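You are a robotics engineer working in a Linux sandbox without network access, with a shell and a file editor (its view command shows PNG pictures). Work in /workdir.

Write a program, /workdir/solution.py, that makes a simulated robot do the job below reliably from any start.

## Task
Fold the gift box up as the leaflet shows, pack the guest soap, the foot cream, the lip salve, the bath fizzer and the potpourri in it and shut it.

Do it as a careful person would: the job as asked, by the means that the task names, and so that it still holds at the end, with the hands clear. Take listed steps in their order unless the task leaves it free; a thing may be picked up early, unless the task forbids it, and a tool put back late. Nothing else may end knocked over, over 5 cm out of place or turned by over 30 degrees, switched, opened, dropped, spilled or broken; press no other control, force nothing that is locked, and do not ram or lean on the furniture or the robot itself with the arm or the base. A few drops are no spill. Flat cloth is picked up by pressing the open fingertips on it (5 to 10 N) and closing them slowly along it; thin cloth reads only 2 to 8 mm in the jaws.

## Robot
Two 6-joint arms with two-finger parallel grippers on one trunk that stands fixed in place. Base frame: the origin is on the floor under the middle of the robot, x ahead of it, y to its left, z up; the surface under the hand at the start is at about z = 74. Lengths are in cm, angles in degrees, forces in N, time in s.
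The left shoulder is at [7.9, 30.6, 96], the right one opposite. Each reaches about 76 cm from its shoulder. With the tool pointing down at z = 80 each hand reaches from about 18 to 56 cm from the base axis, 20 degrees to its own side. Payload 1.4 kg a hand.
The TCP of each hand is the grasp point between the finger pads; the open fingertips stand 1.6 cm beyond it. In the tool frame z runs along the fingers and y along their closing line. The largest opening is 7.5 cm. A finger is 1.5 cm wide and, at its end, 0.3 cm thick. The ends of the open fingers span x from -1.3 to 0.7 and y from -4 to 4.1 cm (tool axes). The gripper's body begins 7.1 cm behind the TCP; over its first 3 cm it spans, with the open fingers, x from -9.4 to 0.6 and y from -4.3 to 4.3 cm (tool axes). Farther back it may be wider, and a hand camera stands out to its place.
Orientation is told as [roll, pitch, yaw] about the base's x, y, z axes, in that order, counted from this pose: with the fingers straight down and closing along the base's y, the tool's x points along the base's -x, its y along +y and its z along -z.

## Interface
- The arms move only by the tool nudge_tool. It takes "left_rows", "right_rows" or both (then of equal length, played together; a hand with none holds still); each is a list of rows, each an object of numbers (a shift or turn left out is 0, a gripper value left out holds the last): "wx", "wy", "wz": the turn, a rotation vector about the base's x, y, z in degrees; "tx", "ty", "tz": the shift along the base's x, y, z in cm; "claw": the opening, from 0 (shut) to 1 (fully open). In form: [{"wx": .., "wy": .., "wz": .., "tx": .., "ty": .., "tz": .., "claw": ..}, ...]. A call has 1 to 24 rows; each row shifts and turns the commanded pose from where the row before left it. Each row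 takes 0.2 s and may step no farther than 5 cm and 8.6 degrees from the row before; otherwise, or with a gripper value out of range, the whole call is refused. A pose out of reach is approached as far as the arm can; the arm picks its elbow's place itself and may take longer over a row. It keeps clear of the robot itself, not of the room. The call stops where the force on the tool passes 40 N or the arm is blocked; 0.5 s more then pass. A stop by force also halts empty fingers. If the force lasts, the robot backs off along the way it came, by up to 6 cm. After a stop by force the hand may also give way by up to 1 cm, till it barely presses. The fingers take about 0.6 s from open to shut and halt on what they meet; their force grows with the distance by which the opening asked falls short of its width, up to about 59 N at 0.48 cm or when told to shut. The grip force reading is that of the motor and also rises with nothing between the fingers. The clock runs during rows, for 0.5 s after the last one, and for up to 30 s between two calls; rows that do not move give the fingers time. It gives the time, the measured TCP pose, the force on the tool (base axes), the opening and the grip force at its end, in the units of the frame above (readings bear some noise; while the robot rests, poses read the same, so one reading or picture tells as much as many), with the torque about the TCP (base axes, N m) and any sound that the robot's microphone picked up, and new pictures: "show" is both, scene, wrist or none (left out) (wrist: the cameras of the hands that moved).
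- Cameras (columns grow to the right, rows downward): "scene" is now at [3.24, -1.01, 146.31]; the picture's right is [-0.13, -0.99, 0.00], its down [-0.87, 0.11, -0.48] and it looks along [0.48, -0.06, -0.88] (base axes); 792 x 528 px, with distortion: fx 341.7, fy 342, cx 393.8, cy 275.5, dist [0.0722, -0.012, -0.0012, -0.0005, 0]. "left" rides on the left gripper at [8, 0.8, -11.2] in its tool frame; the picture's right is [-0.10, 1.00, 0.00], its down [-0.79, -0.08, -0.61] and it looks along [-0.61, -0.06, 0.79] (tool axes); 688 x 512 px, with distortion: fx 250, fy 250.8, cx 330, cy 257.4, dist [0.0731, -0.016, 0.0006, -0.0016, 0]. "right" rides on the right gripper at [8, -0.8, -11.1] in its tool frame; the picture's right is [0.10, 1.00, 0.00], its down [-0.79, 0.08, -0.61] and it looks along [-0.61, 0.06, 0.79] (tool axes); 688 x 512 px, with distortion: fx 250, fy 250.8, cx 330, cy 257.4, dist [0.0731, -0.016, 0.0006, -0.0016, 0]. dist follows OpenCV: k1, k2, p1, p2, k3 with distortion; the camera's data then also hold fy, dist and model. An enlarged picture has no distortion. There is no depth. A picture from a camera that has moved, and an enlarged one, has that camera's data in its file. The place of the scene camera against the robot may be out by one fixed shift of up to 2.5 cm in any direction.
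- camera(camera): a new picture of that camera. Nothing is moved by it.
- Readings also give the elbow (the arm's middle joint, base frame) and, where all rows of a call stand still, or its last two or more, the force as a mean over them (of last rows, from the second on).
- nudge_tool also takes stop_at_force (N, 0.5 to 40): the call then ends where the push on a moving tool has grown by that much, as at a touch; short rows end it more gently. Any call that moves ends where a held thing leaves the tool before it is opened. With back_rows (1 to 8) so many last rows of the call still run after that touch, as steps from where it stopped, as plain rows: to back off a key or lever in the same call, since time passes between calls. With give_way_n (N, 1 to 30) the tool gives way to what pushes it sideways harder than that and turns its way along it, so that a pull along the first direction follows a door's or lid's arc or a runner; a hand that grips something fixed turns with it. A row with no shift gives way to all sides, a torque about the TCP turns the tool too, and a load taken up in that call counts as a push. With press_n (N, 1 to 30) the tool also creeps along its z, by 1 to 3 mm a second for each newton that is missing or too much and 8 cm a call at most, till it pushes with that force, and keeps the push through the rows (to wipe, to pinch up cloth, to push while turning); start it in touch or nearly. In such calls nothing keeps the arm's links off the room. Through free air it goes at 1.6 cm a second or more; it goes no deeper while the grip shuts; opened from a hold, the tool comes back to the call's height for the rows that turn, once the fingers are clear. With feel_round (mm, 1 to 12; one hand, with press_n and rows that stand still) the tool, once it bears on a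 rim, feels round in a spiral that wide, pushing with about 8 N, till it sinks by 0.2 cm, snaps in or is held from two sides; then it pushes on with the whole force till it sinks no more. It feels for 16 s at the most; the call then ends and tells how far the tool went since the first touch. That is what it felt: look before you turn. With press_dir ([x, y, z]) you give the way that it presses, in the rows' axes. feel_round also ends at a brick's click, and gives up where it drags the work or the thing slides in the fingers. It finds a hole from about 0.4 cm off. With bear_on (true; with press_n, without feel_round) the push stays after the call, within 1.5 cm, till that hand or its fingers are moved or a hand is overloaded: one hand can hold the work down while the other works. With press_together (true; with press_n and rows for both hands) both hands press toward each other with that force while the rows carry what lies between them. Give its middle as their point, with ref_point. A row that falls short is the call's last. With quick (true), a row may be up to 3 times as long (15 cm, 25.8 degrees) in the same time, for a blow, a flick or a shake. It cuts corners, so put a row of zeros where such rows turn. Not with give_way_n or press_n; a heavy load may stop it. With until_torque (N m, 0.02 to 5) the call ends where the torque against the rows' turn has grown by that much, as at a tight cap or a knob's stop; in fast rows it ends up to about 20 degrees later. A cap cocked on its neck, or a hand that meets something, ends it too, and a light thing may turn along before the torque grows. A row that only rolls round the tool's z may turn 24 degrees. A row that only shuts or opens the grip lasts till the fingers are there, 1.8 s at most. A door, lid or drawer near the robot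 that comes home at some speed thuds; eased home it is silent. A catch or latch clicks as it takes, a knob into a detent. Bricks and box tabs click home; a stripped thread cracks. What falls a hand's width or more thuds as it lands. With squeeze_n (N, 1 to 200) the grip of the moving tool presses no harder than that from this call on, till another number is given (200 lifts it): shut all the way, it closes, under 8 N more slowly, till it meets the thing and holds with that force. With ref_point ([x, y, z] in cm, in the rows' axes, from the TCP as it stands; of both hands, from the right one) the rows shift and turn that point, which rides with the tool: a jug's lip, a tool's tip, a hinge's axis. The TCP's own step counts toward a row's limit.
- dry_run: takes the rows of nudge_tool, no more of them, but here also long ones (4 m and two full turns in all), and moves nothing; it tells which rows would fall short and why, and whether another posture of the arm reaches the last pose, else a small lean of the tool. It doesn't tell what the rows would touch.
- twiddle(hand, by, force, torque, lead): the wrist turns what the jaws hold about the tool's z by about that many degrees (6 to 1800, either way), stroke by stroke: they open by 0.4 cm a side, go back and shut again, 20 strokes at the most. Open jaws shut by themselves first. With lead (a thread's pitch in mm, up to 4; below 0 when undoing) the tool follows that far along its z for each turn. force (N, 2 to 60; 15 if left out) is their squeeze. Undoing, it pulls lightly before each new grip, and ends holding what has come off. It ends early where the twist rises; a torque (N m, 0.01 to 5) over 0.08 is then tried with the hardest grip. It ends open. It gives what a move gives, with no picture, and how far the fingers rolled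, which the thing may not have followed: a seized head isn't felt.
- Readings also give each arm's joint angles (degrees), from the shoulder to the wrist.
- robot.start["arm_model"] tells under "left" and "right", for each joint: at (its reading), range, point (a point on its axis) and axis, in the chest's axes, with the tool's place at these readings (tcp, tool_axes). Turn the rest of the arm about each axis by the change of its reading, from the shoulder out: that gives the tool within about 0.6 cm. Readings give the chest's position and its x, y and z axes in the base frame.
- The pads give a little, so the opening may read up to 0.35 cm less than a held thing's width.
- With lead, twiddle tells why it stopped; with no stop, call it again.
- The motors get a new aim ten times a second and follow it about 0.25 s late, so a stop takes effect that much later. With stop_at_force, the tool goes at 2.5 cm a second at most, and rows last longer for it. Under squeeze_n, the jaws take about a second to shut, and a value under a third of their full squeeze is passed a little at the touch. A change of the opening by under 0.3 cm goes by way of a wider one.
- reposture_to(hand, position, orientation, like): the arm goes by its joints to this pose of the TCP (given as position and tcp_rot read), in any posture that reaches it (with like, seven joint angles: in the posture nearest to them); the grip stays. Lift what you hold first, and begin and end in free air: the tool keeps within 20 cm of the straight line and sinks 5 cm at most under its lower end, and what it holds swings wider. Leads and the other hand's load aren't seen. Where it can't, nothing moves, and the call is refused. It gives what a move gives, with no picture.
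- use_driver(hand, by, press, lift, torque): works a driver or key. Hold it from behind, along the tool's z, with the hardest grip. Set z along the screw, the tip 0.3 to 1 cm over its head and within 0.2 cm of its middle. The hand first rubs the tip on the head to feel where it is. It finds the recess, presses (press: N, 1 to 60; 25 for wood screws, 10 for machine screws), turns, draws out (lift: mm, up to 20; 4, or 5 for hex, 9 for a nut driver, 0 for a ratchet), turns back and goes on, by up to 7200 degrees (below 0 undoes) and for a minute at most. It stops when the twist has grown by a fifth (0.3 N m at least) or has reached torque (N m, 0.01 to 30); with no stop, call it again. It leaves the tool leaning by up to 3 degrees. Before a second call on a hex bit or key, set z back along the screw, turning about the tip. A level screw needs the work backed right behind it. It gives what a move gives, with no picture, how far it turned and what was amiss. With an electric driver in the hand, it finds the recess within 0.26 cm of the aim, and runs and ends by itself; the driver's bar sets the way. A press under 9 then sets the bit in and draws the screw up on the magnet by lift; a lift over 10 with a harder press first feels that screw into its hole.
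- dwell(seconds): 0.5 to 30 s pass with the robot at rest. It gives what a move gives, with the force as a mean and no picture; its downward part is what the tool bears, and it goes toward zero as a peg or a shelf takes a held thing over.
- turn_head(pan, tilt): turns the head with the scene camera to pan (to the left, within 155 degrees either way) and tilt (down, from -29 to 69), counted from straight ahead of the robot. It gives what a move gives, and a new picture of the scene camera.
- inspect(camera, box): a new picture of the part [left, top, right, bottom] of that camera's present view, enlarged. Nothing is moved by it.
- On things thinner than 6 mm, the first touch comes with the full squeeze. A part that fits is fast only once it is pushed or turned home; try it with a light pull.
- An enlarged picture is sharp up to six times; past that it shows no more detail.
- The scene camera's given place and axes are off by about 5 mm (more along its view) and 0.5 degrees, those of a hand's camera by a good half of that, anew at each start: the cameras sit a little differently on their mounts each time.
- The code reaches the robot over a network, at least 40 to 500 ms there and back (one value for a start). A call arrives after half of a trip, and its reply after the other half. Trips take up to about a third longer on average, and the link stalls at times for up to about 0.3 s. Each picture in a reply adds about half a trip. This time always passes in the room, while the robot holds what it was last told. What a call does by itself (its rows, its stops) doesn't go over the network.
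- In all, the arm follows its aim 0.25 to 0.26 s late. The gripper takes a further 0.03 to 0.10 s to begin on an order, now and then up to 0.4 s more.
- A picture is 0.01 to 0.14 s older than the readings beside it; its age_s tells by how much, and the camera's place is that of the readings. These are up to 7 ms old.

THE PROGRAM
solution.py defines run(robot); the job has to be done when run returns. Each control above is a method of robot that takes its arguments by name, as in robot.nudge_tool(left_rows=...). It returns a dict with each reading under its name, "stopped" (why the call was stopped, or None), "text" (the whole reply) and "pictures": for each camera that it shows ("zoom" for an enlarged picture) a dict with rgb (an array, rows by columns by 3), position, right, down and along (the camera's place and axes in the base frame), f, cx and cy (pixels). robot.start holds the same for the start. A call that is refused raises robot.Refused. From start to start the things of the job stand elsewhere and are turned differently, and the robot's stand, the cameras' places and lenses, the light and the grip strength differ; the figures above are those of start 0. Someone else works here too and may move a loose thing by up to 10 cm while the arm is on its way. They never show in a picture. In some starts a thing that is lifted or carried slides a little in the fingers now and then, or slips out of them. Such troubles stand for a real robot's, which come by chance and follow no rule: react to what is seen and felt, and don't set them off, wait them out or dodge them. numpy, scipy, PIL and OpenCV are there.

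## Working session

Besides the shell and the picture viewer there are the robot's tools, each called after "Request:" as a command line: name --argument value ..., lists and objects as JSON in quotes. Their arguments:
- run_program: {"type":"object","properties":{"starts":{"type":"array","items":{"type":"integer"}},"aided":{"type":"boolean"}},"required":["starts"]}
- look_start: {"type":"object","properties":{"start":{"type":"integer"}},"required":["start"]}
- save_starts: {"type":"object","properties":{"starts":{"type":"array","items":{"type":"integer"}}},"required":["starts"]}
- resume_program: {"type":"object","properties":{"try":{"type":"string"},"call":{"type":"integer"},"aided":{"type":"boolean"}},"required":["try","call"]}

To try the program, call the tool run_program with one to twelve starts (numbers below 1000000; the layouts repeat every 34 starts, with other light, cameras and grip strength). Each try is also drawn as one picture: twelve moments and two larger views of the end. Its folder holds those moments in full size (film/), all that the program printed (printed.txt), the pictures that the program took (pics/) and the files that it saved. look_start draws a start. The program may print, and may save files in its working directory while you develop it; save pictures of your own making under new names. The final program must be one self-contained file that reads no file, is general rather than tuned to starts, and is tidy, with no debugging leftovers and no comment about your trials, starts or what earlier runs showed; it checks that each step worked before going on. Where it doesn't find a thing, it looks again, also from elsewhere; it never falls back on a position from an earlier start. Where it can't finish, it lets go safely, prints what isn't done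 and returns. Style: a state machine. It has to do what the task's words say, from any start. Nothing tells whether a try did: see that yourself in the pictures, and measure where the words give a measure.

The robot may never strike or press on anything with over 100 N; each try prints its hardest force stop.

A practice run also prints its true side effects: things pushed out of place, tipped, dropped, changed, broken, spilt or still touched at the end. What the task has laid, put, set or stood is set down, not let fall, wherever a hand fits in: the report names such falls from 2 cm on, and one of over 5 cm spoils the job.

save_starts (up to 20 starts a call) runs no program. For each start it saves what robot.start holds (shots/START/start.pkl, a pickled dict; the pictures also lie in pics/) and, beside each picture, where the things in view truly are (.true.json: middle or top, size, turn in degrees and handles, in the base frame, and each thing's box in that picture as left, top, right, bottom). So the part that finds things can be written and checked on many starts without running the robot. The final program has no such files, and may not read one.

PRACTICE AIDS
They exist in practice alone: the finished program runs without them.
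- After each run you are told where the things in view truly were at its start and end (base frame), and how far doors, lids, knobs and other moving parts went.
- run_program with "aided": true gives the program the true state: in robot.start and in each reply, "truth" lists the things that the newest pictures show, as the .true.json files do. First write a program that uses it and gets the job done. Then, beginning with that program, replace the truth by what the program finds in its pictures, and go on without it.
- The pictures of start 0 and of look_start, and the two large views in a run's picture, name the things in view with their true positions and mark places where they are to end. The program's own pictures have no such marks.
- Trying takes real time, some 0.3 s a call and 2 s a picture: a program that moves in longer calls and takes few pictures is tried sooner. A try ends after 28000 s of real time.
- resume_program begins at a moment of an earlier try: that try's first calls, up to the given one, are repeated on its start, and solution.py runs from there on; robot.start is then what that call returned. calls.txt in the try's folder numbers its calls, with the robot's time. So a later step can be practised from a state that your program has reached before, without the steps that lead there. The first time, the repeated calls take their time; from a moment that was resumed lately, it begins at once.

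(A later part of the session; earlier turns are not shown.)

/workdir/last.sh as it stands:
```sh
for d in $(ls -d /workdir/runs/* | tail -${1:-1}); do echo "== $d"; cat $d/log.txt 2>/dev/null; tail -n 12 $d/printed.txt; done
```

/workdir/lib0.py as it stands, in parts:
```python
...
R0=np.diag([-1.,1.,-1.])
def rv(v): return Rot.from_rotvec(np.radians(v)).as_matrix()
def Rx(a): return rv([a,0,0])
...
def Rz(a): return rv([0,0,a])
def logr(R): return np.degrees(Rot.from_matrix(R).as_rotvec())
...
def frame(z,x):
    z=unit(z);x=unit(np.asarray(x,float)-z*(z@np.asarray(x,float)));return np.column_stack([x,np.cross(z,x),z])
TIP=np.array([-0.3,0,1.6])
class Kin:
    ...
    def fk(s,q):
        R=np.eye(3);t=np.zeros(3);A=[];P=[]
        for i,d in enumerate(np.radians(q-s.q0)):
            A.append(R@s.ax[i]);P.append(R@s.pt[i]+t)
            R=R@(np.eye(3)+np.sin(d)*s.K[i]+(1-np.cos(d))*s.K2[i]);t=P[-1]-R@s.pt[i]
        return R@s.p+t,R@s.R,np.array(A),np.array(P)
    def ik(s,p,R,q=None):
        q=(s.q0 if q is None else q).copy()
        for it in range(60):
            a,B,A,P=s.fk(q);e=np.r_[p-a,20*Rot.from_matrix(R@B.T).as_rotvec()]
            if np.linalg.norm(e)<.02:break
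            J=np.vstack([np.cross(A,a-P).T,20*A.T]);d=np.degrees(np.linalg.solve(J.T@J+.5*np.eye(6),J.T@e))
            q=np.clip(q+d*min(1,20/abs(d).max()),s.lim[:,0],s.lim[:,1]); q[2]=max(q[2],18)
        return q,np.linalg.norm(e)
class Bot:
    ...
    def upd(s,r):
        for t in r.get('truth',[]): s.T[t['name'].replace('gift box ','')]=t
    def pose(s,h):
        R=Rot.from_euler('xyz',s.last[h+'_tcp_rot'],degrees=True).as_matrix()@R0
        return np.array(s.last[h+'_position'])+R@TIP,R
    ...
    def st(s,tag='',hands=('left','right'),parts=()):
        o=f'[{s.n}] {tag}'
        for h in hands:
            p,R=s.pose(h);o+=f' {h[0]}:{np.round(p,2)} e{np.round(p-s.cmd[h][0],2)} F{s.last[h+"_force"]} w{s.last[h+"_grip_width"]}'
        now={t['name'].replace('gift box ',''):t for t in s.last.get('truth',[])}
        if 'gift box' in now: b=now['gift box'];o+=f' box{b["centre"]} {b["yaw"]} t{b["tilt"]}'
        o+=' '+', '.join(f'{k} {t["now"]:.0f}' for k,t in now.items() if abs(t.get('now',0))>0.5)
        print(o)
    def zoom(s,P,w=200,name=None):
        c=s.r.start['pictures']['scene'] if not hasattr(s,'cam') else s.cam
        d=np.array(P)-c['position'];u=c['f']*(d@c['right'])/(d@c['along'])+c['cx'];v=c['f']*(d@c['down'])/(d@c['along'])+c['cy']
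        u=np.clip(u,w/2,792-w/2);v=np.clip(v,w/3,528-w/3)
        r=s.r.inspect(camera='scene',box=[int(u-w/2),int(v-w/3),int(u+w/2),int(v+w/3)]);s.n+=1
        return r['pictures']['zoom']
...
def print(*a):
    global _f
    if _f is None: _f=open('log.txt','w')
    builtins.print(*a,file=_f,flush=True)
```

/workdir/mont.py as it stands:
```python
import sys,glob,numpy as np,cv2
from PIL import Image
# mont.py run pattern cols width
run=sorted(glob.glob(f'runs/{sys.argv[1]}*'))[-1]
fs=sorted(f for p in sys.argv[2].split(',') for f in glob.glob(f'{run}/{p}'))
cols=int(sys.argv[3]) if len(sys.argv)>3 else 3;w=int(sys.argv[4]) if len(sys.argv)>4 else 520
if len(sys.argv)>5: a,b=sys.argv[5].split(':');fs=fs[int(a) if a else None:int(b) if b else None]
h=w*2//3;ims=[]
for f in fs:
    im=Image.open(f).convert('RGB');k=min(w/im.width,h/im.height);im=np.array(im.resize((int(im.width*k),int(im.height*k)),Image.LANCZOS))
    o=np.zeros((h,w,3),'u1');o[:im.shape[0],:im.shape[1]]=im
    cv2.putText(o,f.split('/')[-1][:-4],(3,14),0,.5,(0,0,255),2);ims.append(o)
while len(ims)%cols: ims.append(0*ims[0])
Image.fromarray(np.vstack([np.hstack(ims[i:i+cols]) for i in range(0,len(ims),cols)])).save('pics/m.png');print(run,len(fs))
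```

```bash
cd /workdir
cat > lib1.py <<'E'
from lib0 import *
import os
KP=np.array([80,80,80,10,10,10.]);LAG=np.array([.25,.65,.6,.47,.47,.45]);SAG=np.array([0,0,.2,-.12,0,0])
START=int(os.getcwd().split('start')[-1].split('_')[0]) if 'start' in os.getcwd() else 0
class Arm:
    def __init__(s,st,h):
        s.h=h;s.k=Kin(st['arm_model'][h],np.array(st['chest position']));s.q=s.k.q0.copy()
        s.cp,s.cR=s.k.fk(s.q)[:2];s.p=s.cp+s.cR@TIP;s.R=s.cR;s.F=np.zeros(3);s.w=min(7.5,st[h+'_grip_width']);s.dir=np.zeros(6)
    def row(s,p,R,w,F):
        q,e=s.k.ik(p-R@TIP,R,s.q)
        if e>.3: print('  IK miss',s.h,np.round(p,1),round(e,1),np.round(q))
        s.dir=np.clip(s.dir+(q-s.q)/.3,-1,1);s.q=q;_,_,A,P=s.k.fk(q)
        qc=q+np.degrees(np.cross(A,p-P)@F/100/KP)+LAG*s.dir*.9-SAG
        a,B=s.k.fk(np.clip(qc,s.k.lim[:,0]+.5,s.k.lim[:,1]-.5))[:2];d=a-s.cp;v=logr(B@s.cR.T)
        k=min(1,4.9/(np.linalg.norm(d)+1e-9),8.5/(np.linalg.norm(v)+1e-9));d*=k;v*=k
        s.cp=s.cp+d;s.cR=rv(v)@s.cR
        return dict(zip(('tx','ty','tz','wx','wy','wz','claw'),map(float,[*d,*v,np.clip(w/7.5,0,1)])))
class Bot1(Bot):
    def __init__(s,robot):
        super().__init__(robot);s.A={h:Arm(robot.start,h) for h in('left','right')}
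    def go(s,step=2.,ang=7.,kw={},**paths):
        rows={h:[] for h in paths}
        for i in range(max(map(len,paths.values()))):
            n=1;W={}
            for h,pa in paths.items():
                a=s.A[h];w=list(pa[min(i,len(pa)-1)])+[None]*4
                W[h]=p,R,c,F=[o if v is None else np.array(v,float) for v,o in zip(w,(a.p,a.R,a.w,a.F))]
                n=max(n,np.linalg.norm(p-a.p)/step,np.linalg.norm(logr(R@a.R.T))/ang,np.linalg.norm(F-a.F)/3)
            n=int(np.ceil(n-1e-6))
            for h,(p,R,c,F) in W.items():
                a=s.A[h];w=logr(R@a.R.T)
                for t in np.arange(1,n+1)/n: rows[h].append(a.row(a.p+(p-a.p)*t,rv(w*t)@a.R,a.w+(c-a.w)*t,a.F+(F-a.F)*t))
                a.p,a.R,a.w,a.F=p,R,c,F;s.cmd[h]=[p,R]
        N=len(next(iter(rows.values())))
        for i in range(0,N,24):
            s.last=s.r.nudge_tool(**{h+'_rows':v[i:i+24] for h,v in rows.items()},**kw);s.upd(s.last);s.n+=1
            ex={k:v for k,v in s.last.items() if not k.startswith(('left_','right_','chest','head','left joints','right joints')) and k not in('text','time','truth','pictures') and v}
            if ex: print('  !!',s.n,ex)
            if s.last['stopped']:
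                for h in rows:
                    a=s.A[h];a.p,a.R=s.pose(h);a.cp=a.p-a.R@TIP;a.cR=a.R;a.F=np.zeros(3)
                return False
        return True
E
cat > solution.py <<'E'
import sys; sys.path.insert(0,'/workdir')
from lib1 import *
def run(robot):
    b=Bot1(robot);v=START//34
    def W(*p):
        t=b.T['gift box'];return np.array(t['centre'][:2]+[74.])+B@np.array(p,float)
    B=Rz(b.T['gift box']['yaw'])
    F=lambda z,x:B@frame(z,x)
    RL=F([0.1,-.5,-.85],[-1,0,0])
    tilt=[0,12,25,50][v]
    RR=B@Rx(tilt)@R0
    o=RR[:,1]*3.75 if tilt>5 else np.zeros(3);w=7.5*(tilt>5)
    b.go(left=[(W(0,6,10),RL,0),(W(0,6,1.5),)],right=[(W(0,-21,10)+o,RR,w),(W(0,-21,1.5)+o,)],step=3);b.st()
    b.go(left=[(W(0,6,.3),),(None,None,None,[0,0,-12])],right=[(W(0,-20.8,.2)+o,),(None,None,None,[0,0,-1.5])]);b.st()
    b.go(right=[(W(0,-19.9,.2)+o,None,None,[0,5,-1.5])]);b.st('',['right'])
    b.zoom(W(0,-18,0),132)
    for z,f in ((.2,0),(.2,1),(.5,1.5),(1,2),(2,2)):
        b.go(right=[(W(0,-19.9,z)+o,None,None,[0,5,f])]);b.st('',['right'])
        if b.T['inner wall']['centre'][2]>75: break
    b.zoom(W(0,-18,0),132)
    if b.T['inner wall']['centre'][2]<75: return
    b.go(right=[(W(0,-17,2.5)+o,None,None,[0,0,0])]);b.st('',['right'])
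    b.go(right=[(W(0,-27,2.5)+o,None,None,[0,0,0])]);b.st('',['right'])
E
```

```text
(no output)
```

Request:
run_program --starts '[9,43,77,111]' --aided true

```text
start 9: the program ran to its end; ended at 16 s after 12 calls; force stops 0; side effects: gift is still touched; picture: runs/008_start9/film.png
truly, at the start (base frame, cm): gift box middle [42.5, -7.5, 74.1], turned -1.0 degrees; guest soap middle [50.3, -32.5, 75.0], turned 91.0 degrees; gift box inside top [42.5, -7.4, 74.3], turned -1.0 degrees; foot cream middle [28.8, -29.9, 75.0], turned -88.0 degrees; lip salve middle [36.9, -38.0, 74.8], turned -151.0 degrees; bath fizzer middle [32.7, 35.5, 75.0], turned -148.0 degrees; potpourri middle [57.0, 28.7, 75.0], turned -102.0 degrees; gift box left back ear middle [31.6, 4.4, 74.1], turned to 0.0 degrees (shut 90.0, open 0.0); gift box left side middle [31.3, -7.3, 74.1], turned to 0.0 degrees (shut 90.0, open 0.0); gift box left lid wing middle [32.8, 16.0, 74.1], turned to 0.0 degrees (shut 90.0, open 0.0); gift box back wall middle [42.8, 4.2, 74.1], turned to -0.0 degrees (shut 90.0, open 0.0); gift box lid middle [43.0, 15.4, 74.1], turned to 0.0 degrees (shut 90.0, open 0.0); gift box left front ear middle [31.1, -19.0, 74.1], turned to -0.0 degrees (shut 90.0, open 0.0); gift box right back ear middle [54.0, 3.9, 74.1], turned to 0.0 degrees (shut 90.0, open 0.0); gift box front wall middle [42.3, -19.3, 74.1], turned to -0.0 degrees (shut 90.0, open 0.0); gift box lid flap middle [43.2, 26.1, 74.1], turned to 0.0 degrees (shut 90.0, open 0.0)
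truly, at the end (base frame, cm): gift box middle [42.5, -7.5, 74.1], turned -1.0 degrees; guest soap middle [50.3, -32.5, 75.0], turned 91.0 degrees; gift box inside top [42.5, -7.3, 74.3], turned -1.0 degrees; foot cream middle [28.8, -29.9, 75.0], turned -88.0 degrees; lip salve middle [36.9, -38.0, 74.8], turned -151.0 degrees; bath fizzer middle [32.7, 35.5, 75.0], turned -148.0 degrees; potpourri middle [57.0, 28.7, 75.0], turned -102.0 degrees; gift box back wall middle [42.8, 4.2, 74.1], turned to 0.1 degrees (shut 90.0, open 0.0); gift box inner wall middle [42.1, -25.0, 74.2], turned to 0.3 degrees (shut 90.0, open 0.0); gift box left back ear middle [31.6, 4.4, 74.1], turned to 0.0 degrees (shut 90.0, open 0.0); gift box left side middle [31.3, -7.3, 74.1], turned to 0.0 degrees (shut 90.0, open 0.0); gift box wall top middle [42.2, -22.1, 74.2], turned to 0.0 degrees (shut 90.0, open 0.0); gift box right back ear middle [54.0, 3.9, 74.1], turned to 0.0 degrees (shut 90.0, open 0.0); gift box right side middle [53.7, -7.7, 74.1], turned to 0.0 degrees (shut 90.0, open 0.0); gift box front wall middle [42.3, -19.2, 74.2], turned to 0.0 degrees (shut 90.0, open 0.0); gift box lid middle [43.0, 15.4, 74.2], turned to -0.0 degrees (shut 90.0, open 0.0)
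truly, parts that move: gift box left back ear turns from 90 (shut) to 0 (open) degrees: 0 at the start, 0 to 0 on the way, 0 at the end; gift box left side turns from 90 (shut) to 0 (open) degrees: 0 at the start, 0 to 0 on the way, 0 at the end; gift box left lid wing turns from 90 (shut) to 0 (open) degrees: 0 at the start, 0 to 0 on the way, 0 at the end; gift box back wall turns from 90 (shut) to 0 (open) degrees: -0 at the start, -0 to 0.1 on the way, 0.1 at the end; gift box lid turns from 90 (shut) to 0 (open) degrees: 0 at the start, 0 to 0 on the way, -0 at the end; gift box left front ear turns from 90 (shut) to 0 (open) degrees: -0 at the start, -0 to -0 on the way, 0 at the end; gift box right back ear turns from 90 (shut) to 0 (open) degrees: 0 at the start, 0 to 0 on the way, 0 at the end; gift box front wall turns from 90 (shut) to 0 (open) degrees: -0 at the start, -0 to 8.5 on the way, 0 at the end

start 43: the program ran to its end; ended at 15 s after 12 calls; force stops 0; side effects: gift is still touched; picture: runs/008_start43/film.png
truly, at the start (base frame, cm): gift box middle [42.5, -7.5, 74.1], turned -1.0 degrees; guest soap middle [50.3, -32.5, 75.0], turned 91.0 degrees; gift box inside top [42.5, -7.4, 74.3], turned -1.0 degrees; foot cream middle [28.8, -29.9, 75.0], turned -88.0 degrees; lip salve middle [36.9, -38.0, 74.8], turned -151.0 degrees; bath fizzer middle [32.7, 35.5, 75.0], turned -148.0 degrees; potpourri middle [57.0, 28.7, 75.0], turned -102.0 degrees; gift box left front ear middle [31.1, -19.0, 74.1], turned to -0.0 degrees (shut 90.0, open 0.0); gift box left side middle [31.3, -7.3, 74.1], turned to 0.0 degrees (shut 90.0, open 0.0); gift box front wall middle [42.3, -19.3, 74.1], turned to -0.0 degrees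 (shut 90.0, open 0.0); gift box wall top middle [42.2, -22.1, 74.1], turned to -0.0 degrees (shut 90.0, open 0.0); gift box inner wall middle [42.1, -25.0, 74.1], turned to 0.0 degrees (shut 90.0, open 0.0); gift box lid flap middle [43.2, 26.1, 74.1], turned to 0.0 degrees (shut 90.0, open 0.0); gift box left back ear middle [31.6, 4.4, 74.1], turned to 0.0 degrees (shut 90.0, open 0.0); gift box back wall middle [42.8, 4.2, 74.1], turned to -0.0 degrees (shut 90.0, open 0.0); gift box right front ear middle [53.4, -19.5, 74.1], turned to -0.0 degrees (shut 90.0, open 0.0)
truly, at the end (base frame, cm): gift box middle [42.5, -7.5, 74.1], turned -1.0 degrees; guest soap middle [50.3, -32.5, 75.0], turned 91.0 degrees; gift box inside top [42.5, -7.3, 74.3], turned -1.0 degrees; foot cream middle [28.8, -29.9, 75.0], turned -88.0 degrees; lip salve middle [36.9, -38.0, 74.8], turned -151.0 degrees; bath fizzer middle [32.7, 35.5, 75.0], turned -148.0 degrees; potpourri middle [57.0, 28.7, 75.0], turned -102.0 degrees; gift box back wall middle [42.8, 4.2, 74.1], turned to 0.0 degrees (shut 90.0, open 0.0); gift box inner wall middle [42.1, -25.0, 74.2], turned to 0.6 degrees (shut 90.0, open 0.0); gift box wall top middle [42.2, -22.1, 74.2], turned to 0.5 degrees (shut 90.0, open 0.0); gift box left back ear middle [31.6, 4.4, 74.1], turned to 0.0 degrees (shut 90.0, open 0.0); gift box left side middle [31.3, -7.3, 74.1], turned to 0.0 degrees (shut 90.0, open 0.0); gift box front wall middle [42.3, -19.2, 74.2], turned to 0.1 degrees (shut 90.0, open 0.0); gift box right back ear middle [54.0, 3.9, 74.2], turned to 0.0 degrees (shut 90.0, open 0.0); gift box right side middle [53.7, -7.8, 74.1], turned to 0.0 degrees (shut 90.0, open 0.0); gift box lid middle [43.0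, 15.4, 74.1], turned to -0.0 degrees (shut 90.0, open 0.0)
truly, parts that move: gift box left front ear turns from 90 (shut) to 0 (open) degrees: -0 at the start, -0 to -0 on the way, -0 at the end; gift box left side turns from 90 (shut) to 0 (open) degrees: 0 at the start, 0 to 0 on the way, 0 at the end; gift box front wall turns from 90 (shut) to 0 (open) degrees: -0 at the start, -0 to 8.2 on the way, 0.1 at the end; gift box wall top turns from 90 (shut) to 0 (open) degrees: -0 at the start, -0 to 5.4 on the way, 0.5 at the end; gift box inner wall turns from 90 (shut) to 0 (open) degrees: 0 at the start, 0 to 4.7 on the way, 0.6 at the end; gift box lid flap turns from 90 (shut) to 0 (open) degrees: 0 at the start, 0 to 0 on the way, 0 at the end; gift box left back ear turns from 90 (shut) to 0 (open) degrees: 0 at the start, 0 to 0 on the way, 0 at the end; gift box back wall turns from 90 (shut) to 0 (open) degrees: -0 at the start, -0 to -0 on the way, 0 at the end

start 77: the program ran to its end; ended at 13 s after 10 calls; force stops 0; side effects: gift is still touched; picture: runs/008_start77/film.png
truly, at the start (base frame, cm): gift box middle [42.5, -7.5, 74.1], turned -1.0 degrees; guest soap middle [50.3, -32.5, 75.0], turned 91.0 degrees; gift box inside top [42.5, -7.4, 74.3], turned -1.0 degrees; foot cream middle [28.8, -29.9, 75.0], turned -88.0 degrees; lip salve middle [36.9, -38.0, 74.8], turned -151.0 degrees; bath fizzer middle [32.7, 35.5, 75.0], turned -148.0 degrees; potpourri middle [57.0, 28.7, 75.0], turned -102.0 degrees; gift box inner wall middle [42.1, -25.0, 74.1], turned to 0.0 degrees (shut 90.0, open 0.0); gift box wall top middle [42.2, -22.1, 74.1], turned to -0.0 degrees (shut 90.0, open 0.0); gift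 box front wall middle [42.3, -19.3, 74.1], turned to -0.0 degrees (shut 90.0, open 0.0); gift box left front ear middle [31.1, -19.0, 74.1], turned to -0.0 degrees (shut 90.0, open 0.0); gift box right front ear middle [53.4, -19.5, 74.1], turned to -0.0 degrees (shut 90.0, open 0.0); gift box left side middle [31.3, -7.3, 74.1], turned to 0.0 degrees (shut 90.0, open 0.0); gift box lid flap middle [43.2, 26.1, 74.1], turned to 0.0 degrees (shut 90.0, open 0.0); gift box right side middle [53.7, -7.8, 74.1], turned to 0.0 degrees (shut 90.0, open 0.0); gift box left lid wing middle [32.8, 16.0, 74.1], turned to 0.0 degrees (shut 90.0, open 0.0)
truly, at the end (base frame, cm): gift box middle [42.5, -7.5, 74.1], turned -1.0 degrees; guest soap middle [50.3, -32.5, 75.0], turned 91.0 degrees; gift box inside top [42.5, -7.4, 74.3], turned -1.0 degrees; foot cream middle [28.8, -29.9, 75.0], turned -88.0 degrees; lip salve middle [36.9, -38.0, 74.8], turned -151.0 degrees; bath fizzer middle [32.7, 35.5, 75.0], turned -148.0 degrees; potpourri middle [57.0, 28.7, 75.0], turned -102.0 degrees; gift box back wall middle [42.8, 4.2, 74.1], turned to 0.0 degrees (shut 90.0, open 0.0); gift box wall top middle [42.2, -22.1, 74.2], turned to 1.2 degrees (shut 90.0, open 0.0); gift box inner wall middle [42.1, -25.0, 74.4], turned to 0.9 degrees (shut 90.0, open 0.0); gift box front wall middle [42.2, -19.3, 74.2], turned to 0.7 degrees (shut 90.0, open 0.0); gift box left back ear middle [31.6, 4.4, 74.1], turned to 0.0 degrees (shut 90.0, open 0.0); gift box left front ear middle [31.0, -19.0, 74.2], turned to -0.0 degrees (shut 90.0, open 0.0); gift box left side middle [31.3, -7.3, 74.1], turned to 0.0 degrees (shut 90.0, open 0.0); gift box right back ear middle [54.0, 3.9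, 74.1], turned to 0.0 degrees (shut 90.0, open 0.0); gift box right front ear middle [53.4, -19.5, 74.2], turned to -0.0 degrees (shut 90.0, open 0.0)
truly, parts that move: gift box inner wall turns from 90 (shut) to 0 (open) degrees: 0 at the start, 0 to 0.9 on the way, 0.9 at the end; gift box wall top turns from 90 (shut) to 0 (open) degrees: -0 at the start, -0 to 1.2 on the way, 1.2 at the end; gift box front wall turns from 90 (shut) to 0 (open) degrees: -0 at the start, -0 to 0.7 on the way, 0.7 at the end; gift box left front ear turns from 90 (shut) to 0 (open) degrees: -0 at the start, -0 to -0 on the way, -0 at the end; gift box right front ear turns from 90 (shut) to 0 (open) degrees: -0 at the start, -0 to -0 on the way, -0 at the end; gift box left side turns from 90 (shut) to 0 (open) degrees: 0 at the start, 0 to 0 on the way, 0 at the end; gift box lid flap turns from 90 (shut) to 0 (open) degrees: 0 at the start, 0 to 0 on the way, 0 at the end; gift box right side turns from 90 (shut) to 0 (open) degrees: 0 at the start, 0 to 0 on the way, 0 at the end

start 111: the program ran to its end; ended at 13 s after 10 calls; force stops 0; side effects: gift is still touched; picture: runs/008_start111/film.png
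truly, at the start (base frame, cm): gift box middle [42.5, -7.5, 74.1], turned -1.0 degrees; guest soap middle [50.3, -32.5, 75.0], turned 91.0 degrees; gift box inside top [42.5, -7.4, 74.3], turned -1.0 degrees; foot cream middle [28.8, -29.9, 75.0], turned -88.0 degrees; lip salve middle [36.9, -38.0, 74.8], turned -151.0 degrees; bath fizzer middle [32.7, 35.5, 75.0], turned -148.0 degrees; potpourri middle [57.0, 28.7, 75.0], turned -102.0 degrees; gift box left back ear middle [31.6, 4.4, 74.1], turned to 0.0 degrees (shut 90.0, open 0.0); gift box left lid wing middle [32.8, 16.0, 74.1], turned to 0.0 degrees (shut 90.0, open 0.0); gift box back wall middle [42.8, 4.2, 74.1], turned to -0.0 degrees (shut 90.0, open 0.0); gift box lid middle [43.0, 15.4, 74.1], turned to 0.0 degrees (shut 90.0, open 0.0); gift box left side middle [31.3, -7.3, 74.1], turned to 0.0 degrees (shut 90.0, open 0.0); gift box lid flap middle [43.2, 26.1, 74.1], turned to 0.0 degrees (shut 90.0, open 0.0); gift box right lid wing middle [53.2, 15.5, 74.1], turned to 0.0 degrees (shut 90.0, open 0.0); gift box right back ear middle [54.0, 3.9, 74.1], turned to 0.0 degrees (shut 90.0, open 0.0); gift box right side middle [53.7, -7.8, 74.1], turned to 0.0 degrees (shut 90.0, open 0.0)
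truly, at the end (base frame, cm): gift box middle [42.5, -7.5, 74.1], turned -1.0 degrees; guest soap middle [50.3, -32.5, 75.0], turned 91.0 degrees; gift box inside top [42.5, -7.3, 74.3], turned -1.0 degrees; foot cream middle [28.8, -29.9, 75.0], turned -88.0 degrees; lip salve middle [36.9, -38.0, 74.8], turned -151.0 degrees; bath fizzer middle [32.7, 35.5, 75.0], turned -148.0 degrees; potpourri middle [57.0, 28.7, 75.0], turned -102.0 degrees; gift box back wall middle [42.8, 4.2, 74.1], turned to 0.0 degrees (shut 90.0, open 0.0); gift box inner wall middle [42.1, -25.0, 74.2], turned to -0.0 degrees (shut 90.0, open 0.0); gift box wall top middle [42.2, -22.1, 74.2], turned to -0.0 degrees (shut 90.0, open 0.0); gift box front wall middle [42.2, -19.2, 74.2], turned to 0.0 degrees (shut 90.0, open 0.0); gift box left back ear middle [31.6, 4.4, 74.1], turned to 0.0 degrees (shut 90.0, open 0.0); gift box left side middle [31.3, -7.3, 74.1], turned to 0.0 degrees (shut 90.0, open 0.0); gift box right back ear middle [54.0, 3.9, 74.1], turned to 0.0 degrees (shut 90.0, open 0.0); gift box left front ear middle [31.0, -19.0, 74.2], turned to -0.0 degrees (shut 90.0, open 0.0); gift box right side middle [53.7, -7.7, 74.1], turned to 0.0 degrees (shut 90.0, open 0.0)
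truly, parts that move: gift box left back ear turns from 90 (shut) to 0 (open) degrees: 0 at the start, 0 to 0 on the way, 0 at the end; gift box left lid wing turns from 90 (shut) to 0 (open) degrees: 0 at the start, 0 to 0 on the way, 0 at the end; gift box back wall turns from 90 (shut) to 0 (open) degrees: -0 at the start, -0 to -0 on the way, 0 at the end; gift box lid turns from 90 (shut) to 0 (open) degrees: 0 at the start, 0 to 0 on the way, 0 at the end; gift box left side turns from 90 (shut) to 0 (open) degrees: 0 at the start, 0 to 0 on the way, 0 at the end; gift box lid flap turns from 90 (shut) to 0 (open) degrees: 0 at the start, 0 to 0 on the way, 0 at the end; gift box right lid wing turns from 90 (shut) to 0 (open) degrees: 0 at the start, 0 to 0 on the way, 0 at the end; gift box right back ear turns from 90 (shut) to 0 (open) degrees: 0 at the start, 0 to 0 on the way, 0 at the end
```

```bash
cd /workdir; sh last.sh 4
```

```text
== /workdir/runs/008_start111
[1]  l:[42.67 -1.48 75.58] e[0.07 0.02 0.08] F[0.5, -1.1, 2.1] w0.0 r:[ 42.34 -26.1   78.34] e[ 0.16 -0.02 -0.03] F[-1.1, -0.5, 3.3] w7.51 box[42.5, -7.5, 74.1] -1.0 t0 
[2]  l:[42.5  -1.15 74.  ] e[-0.11  0.35 -0.3 ] F[-4.3, 1.3, 13.9] w0.0 r:[ 42.32 -25.98  77.3 ] e[ 0.14 -0.1   0.23] F[1.7, -3.0, 4.8] w7.49 box[42.5, -7.5, 74.1] -1.0 t0 
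[3]  r:[ 42.34 -24.82  77.48] e[0.15 0.17 0.41] F[5.0, -7.8, 1.7] w7.51 box[42.5, -7.5, 74.1] -1.0 t0 
[5]  r:[ 42.33 -24.8   77.51] e[0.14 0.19 0.44] F[3.7, -7.1, -0.9] w7.51 box[42.5, -7.5, 74.1] -1.0 t0 
[6]  r:[ 42.32 -24.79  77.52] e[0.13 0.2  0.45] F[1.6, -6.7, -0.3] w7.51 box[42.5, -7.5, 74.1] -1.0 t0 
[7]  r:[ 42.27 -24.7   77.73] e[0.08 0.28 0.36] F[2.1, -4.9, -2.1] w7.51 box[42.5, -7.5, 74.1] -1.0 t0 
[8]  r:[ 41.8  -23.04  79.23] e[-0.4   1.95  1.36] F[4.5, -2.0, -1.7] w7.51 box[42.5, -7.5, 74.1] -1.0 t0 
[9]  r:[ 41.69 -22.96  80.25] e[-0.51  2.03  1.37] F[5.0, -2.1, -3.4] w7.51 box[42.5, -7.5, 74.1] -1.0 t0 
== /workdir/runs/008_start43
[1]  l:[42.52 -1.63 75.76] e[-0.08 -0.13  0.26] F[1.2, 0.7, 2.3] w0.0 r:[ 42.26 -24.93  76.48] e[ 0.06 -0.1   0.2 ] F[0.9, 1.1, 2.0] w7.5 box[42.5, -7.5, 74.1] -1.0 t0 
[2]  l:[42.23 -1.21 74.05] e[-0.38  0.29 -0.25] F[0.5, 0.5, 13.3] w0.0 r:[ 42.07 -24.73  74.74] e[-0.13 -0.1  -0.24] F[-0.6, -0.3, 3.0] w7.5 box[42.5, -7.5, 74.1] -1.0 t0 
[3]  r:[ 42.04 -23.23  74.92] e[-0.18  0.5  -0.06] F[2.3, -6.2, 1.9] w7.5 box[42.5, -7.5, 74.1] -1.0 t0 
[5]  r:[ 42.03 -23.23  74.94] e[-0.19  0.5  -0.04] F[-1.1, -4.9, 1.1] w7.5 box[42.5, -7.5, 74.1] -1.0 t0 
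[6]  r:[ 42.01 -23.23  74.93] e[-0.21  0.5  -0.05] F[-2.3, -5.0, 0.3] w7.5 box[42.5, -7.5, 74.1] -1.0 t0 
[7]  r:[ 41.97 -23.25  75.03] e[-0.24  0.48 -0.25] F[1.6, -5.1, -2.3] w7.5 box[42.5, -7.5, 74.1] -1.0 t0 
[8]  r:[ 41.99 -23.21  75.88] e[-0.23  0.52  0.1 ] F[-2.2, -5.3, -3.4] w7.5 box[42.5, -7.5, 74.1] -1.0 t0 inner wall 1, wall top 2, front wall 4
[9]  r:[ 42.03 -23.06  76.99] e[-0.19  0.67  0.21] F[-0.2, -4.5, -3.7] w7.5 box[42.5, -7.5, 74.1] -1.0 t0 inner wall 4, wall top 4, front wall 7
[11]  r:[ 42.03 -22.84  76.99] e[-0.23 -2.01 -0.29] F[-2.0, -5.8, -1.7] w7.5 box[42.5, -7.5, 74.1] -1.0 t0 inner wall 5, wall top 5, front wall 8
[12]  r:[ 42.26 -30.95  77.56] e[ 0.16 -0.12  0.28] F[-5.7, 1.9, 0.2] w7.5 box[42.5, -7.5, 74.1] -1.0 t0 inner wall 1
== /workdir/runs/008_start77
[1]  l:[42.49 -1.62 75.64] e[-0.11 -0.12  0.14] F[0.6, 0.5, 2.0] w0.0 r:[ 42.22 -25.05  77.3 ] e[0.03 0.05 0.22] F[0.8, 0.4, 2.7] w7.5 box[42.5, -7.5, 74.1] -1.0 t0 
[2]  l:[42.39 -1.31 74.02] e[-0.21  0.19 -0.28] F[2.0, 0.2, 13.8] w0.0 r:[ 42.19 -24.92  75.72] e[-0.01 -0.02 -0.06] F[-1.8, 0.0, 2.9] w7.5 box[42.5, -7.5, 74.1] -1.0 t0 
[3]  r:[ 42.12 -23.65  75.91] e[-0.09  0.35  0.13] F[-1.2, -4.9, 1.7] w7.5 box[42.5, -7.5, 74.1] -1.0 t0 
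[5]  r:[ 42.11 -23.63  75.91] e[-0.1   0.37  0.12] F[1.8, -5.2, 0.9] w7.5 box[42.5, -7.5, 74.1] -1.0 t0 
[6]  r:[ 42.06 -23.62  75.91] e[-0.15  0.38  0.12] F[-3.6, -5.6, 0.6] w7.5 box[42.5, -7.5, 74.1] -1.0 t0 
[7]  r:[ 42.02 -23.6   76.11] e[-0.19  0.4   0.02] F[0.6, -4.2, -3.3] w7.5 box[42.5, -7.5, 74.1] -1.0 t0 front wall 1
[8]  r:[ 41.81 -21.71  77.52] e[-0.41  2.29  0.93] F[1.0, -0.1, -1.8] w7.5 box[42.5, -7.5, 74.1] -1.0 t0 wall top 1, inner wall 1, front wall 1
[9]  r:[ 41.82 -21.58  78.71] e[-0.39  2.41  1.13] F[0.0, 0.5, -3.3] w7.5 box[42.5, -7.5, 74.1] -1.0 t0 wall top 1, inner wall 1, front wall 1
== /workdir/runs/008_start9
[1]  l:[42.63 -1.42 75.69] e[0.02 0.08 0.19] F[-0.8, -1.4, 2.9] w0.0 r:[ 42.15 -28.31  75.56] e[0.01 0.18 0.06] F[1.2, -0.5, 1.6] w0.0 box[42.5, -7.5, 74.1] -1.0 t0 
[2]  l:[42.18 -1.04 74.05] e[-0.42  0.46 -0.25] F[1.4, -0.4, 15.0] w0.0 r:[ 42.01 -28.23  74.04] e[-0.12  0.06 -0.16] F[0.6, -1.2, 2.3] w0.0 box[42.5, -7.5, 74.1] -1.0 t0 
[3]  r:[ 41.83 -27.1   73.93] e[-0.32  0.29 -0.27] F[-2.8, -7.6, -0.4] w0.0 box[42.5, -7.5, 74.1] -1.0 t0 
[5]  r:[ 41.84 -27.12  74.02] e[-0.31  0.27 -0.18] F[-4.0, -6.5, 0.4] w0.0 box[42.5, -7.5, 74.1] -1.0 t0 
[6]  r:[ 41.84 -27.12  74.06] e[-0.31  0.27 -0.14] F[-4.1, -6.5, 0.1] w0.0 box[42.5, -7.5, 74.1] -1.0 t0 
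[7]  r:[ 41.8  -27.13  74.28] e[-0.35  0.26 -0.22] F[-0.8, -6.1, -2.9] w0.0 box[42.5, -7.5, 74.1] -1.0 t0 wall top 1, front wall 1
[8]  r:[ 41.86 -27.01  75.27] e[-0.29  0.39  0.27] F[-0.8, -5.6, -3.1] w0.0 box[42.5, -7.5, 74.1] -1.0 t0 inner wall 3, wall top 3, front wall 4
[9]  r:[ 41.95 -26.79  76.47] e[-0.21  0.61  0.47] F[6.6, -4.8, -4.1] w0.0 box[42.5, -7.5, 74.1] -1.0 t0 inner wall 5, wall top 6, front wall 8
[11]  r:[ 41.89 -26.66  76.79] e[-0.32 -2.16  0.29] F[-5.6, -5.3, 1.4] w0.0 box[42.5, -7.5, 74.1] -1.0 t0 inner wall 6, wall top 6, front wall 8
[12]  r:[ 42.16 -34.48  76.64] e[0.13 0.01 0.14] F[-4.5, 1.7, -0.3] w0.0 box[42.5, -7.5, 74.1] -1.0 t0 
```

```bash
cd /workdir
cat > solution.py <<'E'
import sys; sys.path.insert(0,'/workdir')
from lib1 import *
def run(robot):
    b=Bot1(robot);v=START//34
    def W(*p):
        t=b.T['gift box'];return np.array(t['centre'][:2]+[74.])+B@np.array(p,float)
    B=Rz(b.T['gift box']['yaw'])
    F=lambda z,x:B@frame(z,x)
    RL=F([0.1,-.5,-.85],[-1,0,0])
    RR=F([0.08,0,-1],[0,1,0]);Z=[0,0,0]
    b.go(left=[(W(0,8,10),RL,0),(W(0,8,1.5),)],right=[(W(-14.8,-5,10),RR,0),(W(-14.8,-5,1.5),)],step=3)
    b.go(left=[(W(0,8,.3),),(None,None,None,[0,0,-12])],right=[(W(-14.8,-5,.1),),(None,None,None,[0,0,-1.5])]);b.st()
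    b.go(right=[(W(-14.1,-5,.1),None,None,[5,0,-1.5]),(),(None,None,None,[5,0,1])]);b.st('',['right'])
    def arc(a,r): return W(-8.66-.3-r*np.cos(np.radians(a)),-5,r*np.sin(np.radians(a)))
    for a in (10,25,40,55):
        t=np.radians(a)
        b.go(right=[(arc(a,5.1),None,None,[4*np.cos(t),0,-4*np.sin(t)+1.5])],step=.5);b.st(a,['right'])
    b.zoom(W(-10,0,0),180)
    b.go(right=[(W(-11.5,-5,2),None,None,Z)]);b.st('',['right'])
    for a in (70,90,110,130,150,170):
        b.go(right=[(arc(min(a,90),3.8),),(arc(min(a,130),3.8),),(arc(a,3.8),),()],step=1);b.st(a,['right'])
        b.go(right=[(arc(min(a,130),3.8),),(arc(min(a,90),3.8),),(W(-15,-5,2),)],step=1);b.st('rel',[])
        if a in(110,170):
          for i in range(2):
            robot.dwell(seconds=8);b.go(right=[()]);b.st('wait',[])
    b.zoom(W(-10,0,0),180)
E
```

```text
(no output)
```

Request:
run_program --starts '[9,43]' --aided true

```text
start 9: the program ran to its end; ended at 93 s after 30 calls; force stops 0; side effects: gift is still touched; picture: runs/009_start9/film.png
truly, at the start (base frame, cm): gift box middle [42.5, -7.5, 74.1], turned -1.0 degrees; guest soap middle [50.3, -32.5, 75.0], turned 91.0 degrees; gift box inside top [42.5, -7.4, 74.3], turned -1.0 degrees; foot cream middle [28.8, -29.9, 75.0], turned -88.0 degrees; lip salve middle [36.9, -38.0, 74.8], turned -151.0 degrees; bath fizzer middle [32.7, 35.5, 75.0], turned -148.0 degrees; potpourri middle [57.0, 28.7, 75.0], turned -102.0 degrees; gift box left back ear middle [31.6, 4.4, 74.1], turned to 0.0 degrees (shut 90.0, open 0.0); gift box left side middle [31.3, -7.3, 74.1], turned to 0.0 degrees (shut 90.0, open 0.0); gift box left lid wing middle [32.8, 16.0, 74.1], turned to 0.0 degrees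 (shut 90.0, open 0.0); gift box back wall middle [42.8, 4.2, 74.1], turned to -0.0 degrees (shut 90.0, open 0.0); gift box lid middle [43.0, 15.4, 74.1], turned to 0.0 degrees (shut 90.0, open 0.0); gift box left front ear middle [31.1, -19.0, 74.1], turned to -0.0 degrees (shut 90.0, open 0.0); gift box right back ear middle [54.0, 3.9, 74.1], turned to 0.0 degrees (shut 90.0, open 0.0); gift box front wall middle [42.3, -19.3, 74.1], turned to -0.0 degrees (shut 90.0, open 0.0); gift box lid flap middle [43.2, 26.1, 74.1], turned to 0.0 degrees (shut 90.0, open 0.0)
truly, at the end (base frame, cm): gift box middle [43.2, -7.5, 74.1], turned 1.0 degrees; guest soap middle [50.3, -32.5, 75.0], turned 91.0 degrees; gift box inside top [43.2, -7.4, 74.3], turned 1.0 degrees; foot cream middle [28.8, -29.9, 75.0], turned -88.0 degrees; lip salve middle [36.9, -38.0, 74.8], turned -151.0 degrees; bath fizzer middle [32.7, 35.5, 75.0], turned -148.0 degrees; potpourri middle [57.0, 28.7, 75.0], turned -102.0 degrees; gift box back wall middle [42.9, 4.2, 74.1], turned to 0.1 degrees (shut 90.0, open 0.0); gift box left side middle [32.0, -7.8, 74.2], turned to 0.1 degrees (shut 90.0, open 0.0); gift box left front ear middle [32.3, -19.5, 74.2], turned to 0.0 degrees (shut 90.0, open 0.0); gift box left back ear middle [31.7, 3.9, 74.2], turned to 0.2 degrees (shut 90.0, open 0.0); gift box right back ear middle [54.1, 4.4, 74.2], turned to 0.2 degrees (shut 90.0, open 0.0); gift box lid middle [42.6, 15.4, 74.2], turned to -0.0 degrees (shut 90.0, open 0.0); gift box right side middle [54.4, -7.2, 74.2], turned to 0.1 degrees (shut 90.0, open 0.0); gift box left lid wing middle [32.4, 15.5, 74.1], turned to 0.0 degrees (shut 90.0, open 0.0); gift box front wall middle [43.5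, -19.3, 74.2], turned to -0.0 degrees (shut 90.0, open 0.0)
truly, parts that move: gift box left back ear turns from 90 (shut) to 0 (open) degrees: 0 at the start, 0 to 0.2 on the way, 0.2 at the end; gift box left side turns from 90 (shut) to 0 (open) degrees: 0 at the start, 0 to 0.1 on the way, 0.1 at the end; gift box left lid wing turns from 90 (shut) to 0 (open) degrees: 0 at the start, 0 to 0 on the way, 0 at the end; gift box back wall turns from 90 (shut) to 0 (open) degrees: -0 at the start, -0 to 0.1 on the way, 0.1 at the end; gift box lid turns from 90 (shut) to 0 (open) degrees: 0 at the start, 0 to 0 on the way, -0 at the end; gift box left front ear turns from 90 (shut) to 0 (open) degrees: -0 at the start, -0 to -0 on the way, 0 at the end; gift box right back ear turns from 90 (shut) to 0 (open) degrees: 0 at the start, 0 to 0.2 on the way, 0.2 at the end; gift box front wall turns from 90 (shut) to 0 (open) degrees: -0 at the start, -0 to -0 on the way, -0 at the end

start 43: the program ran to its end; ended at 87 s after 30 calls; force stops 0; side effects: gift is still touched; picture: runs/009_start43/film.png
truly, at the start (base frame, cm): gift box middle [42.5, -7.5, 74.1], turned -1.0 degrees; guest soap middle [50.3, -32.5, 75.0], turned 91.0 degrees; gift box inside top [42.5, -7.4, 74.3], turned -1.0 degrees; foot cream middle [28.8, -29.9, 75.0], turned -88.0 degrees; lip salve middle [36.9, -38.0, 74.8], turned -151.0 degrees; bath fizzer middle [32.7, 35.5, 75.0], turned -148.0 degrees; potpourri middle [57.0, 28.7, 75.0], turned -102.0 degrees; gift box left front ear middle [31.1, -19.0, 74.1], turned to -0.0 degrees (shut 90.0, open 0.0); gift box left side middle [31.3, -7.3, 74.1], turned to 0.0 degrees (shut 90.0, open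 0.0); gift box front wall middle [42.3, -19.3, 74.1], turned to -0.0 degrees (shut 90.0, open 0.0); gift box wall top middle [42.2, -22.1, 74.1], turned to -0.0 degrees (shut 90.0, open 0.0); gift box inner wall middle [42.1, -25.0, 74.1], turned to 0.0 degrees (shut 90.0, open 0.0); gift box lid flap middle [43.2, 26.1, 74.1], turned to 0.0 degrees (shut 90.0, open 0.0); gift box left back ear middle [31.6, 4.4, 74.1], turned to 0.0 degrees (shut 90.0, open 0.0); gift box back wall middle [42.8, 4.2, 74.1], turned to -0.0 degrees (shut 90.0, open 0.0); gift box right front ear middle [53.4, -19.5, 74.1], turned to -0.0 degrees (shut 90.0, open 0.0)
truly, at the end (base frame, cm): gift box middle [42.5, -7.5, 74.1], turned -1.0 degrees; guest soap middle [50.3, -32.5, 75.0], turned 91.0 degrees; gift box inside top [42.5, -7.4, 74.3], turned -1.0 degrees; foot cream middle [28.8, -29.9, 75.0], turned -88.0 degrees; lip salve middle [36.9, -38.0, 74.8], turned -151.0 degrees; bath fizzer middle [32.7, 35.5, 75.0], turned -148.0 degrees; potpourri middle [57.0, 28.7, 75.0], turned -102.0 degrees; gift box back wall middle [42.8, 4.2, 74.1], turned to 0.1 degrees (shut 90.0, open 0.0); gift box left side middle [31.3, -7.3, 74.2], turned to 0.1 degrees (shut 90.0, open 0.0); gift box left front ear middle [31.1, -19.1, 74.2], turned to 0.0 degrees (shut 90.0, open 0.0); gift box left back ear middle [31.6, 4.4, 74.2], turned to 0.1 degrees (shut 90.0, open 0.0); gift box right back ear middle [54.0, 3.9, 74.2], turned to 0.1 degrees (shut 90.0, open 0.0); gift box lid middle [43.0, 15.4, 74.2], turned to -0.0 degrees (shut 90.0, open 0.0); gift box right side middle [53.8, -7.8, 74.2], turned to 0.0 degrees (shut 90.0, open 0.0); gift box left lid wing middle [32.8, 15.9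, 74.1], turned to 0.0 degrees (shut 90.0, open 0.0); gift box front wall middle [42.3, -19.3, 74.2], turned to -0.0 degrees (shut 90.0, open 0.0)
truly, parts that move: gift box left front ear turns from 90 (shut) to 0 (open) degrees: -0 at the start, -0 to -0 on the way, 0 at the end; gift box left side turns from 90 (shut) to 0 (open) degrees: 0 at the start, 0 to 0.1 on the way, 0.1 at the end; gift box front wall turns from 90 (shut) to 0 (open) degrees: -0 at the start, -0 to -0 on the way, -0 at the end; gift box wall top turns from 90 (shut) to 0 (open) degrees: -0 at the start, -0 to -0 on the way, -0 at the end; gift box inner wall turns from 90 (shut) to 0 (open) degrees: 0 at the start, 0 to 0 on the way, -0 at the end; gift box lid flap turns from 90 (shut) to 0 (open) degrees: 0 at the start, 0 to 0 on the way, 0 at the end; gift box left back ear turns from 90 (shut) to 0 (open) degrees: 0 at the start, 0 to 0.1 on the way, 0.1 at the end; gift box back wall turns from 90 (shut) to 0 (open) degrees: -0 at the start, -0 to 0.1 on the way, 0.1 at the end
```

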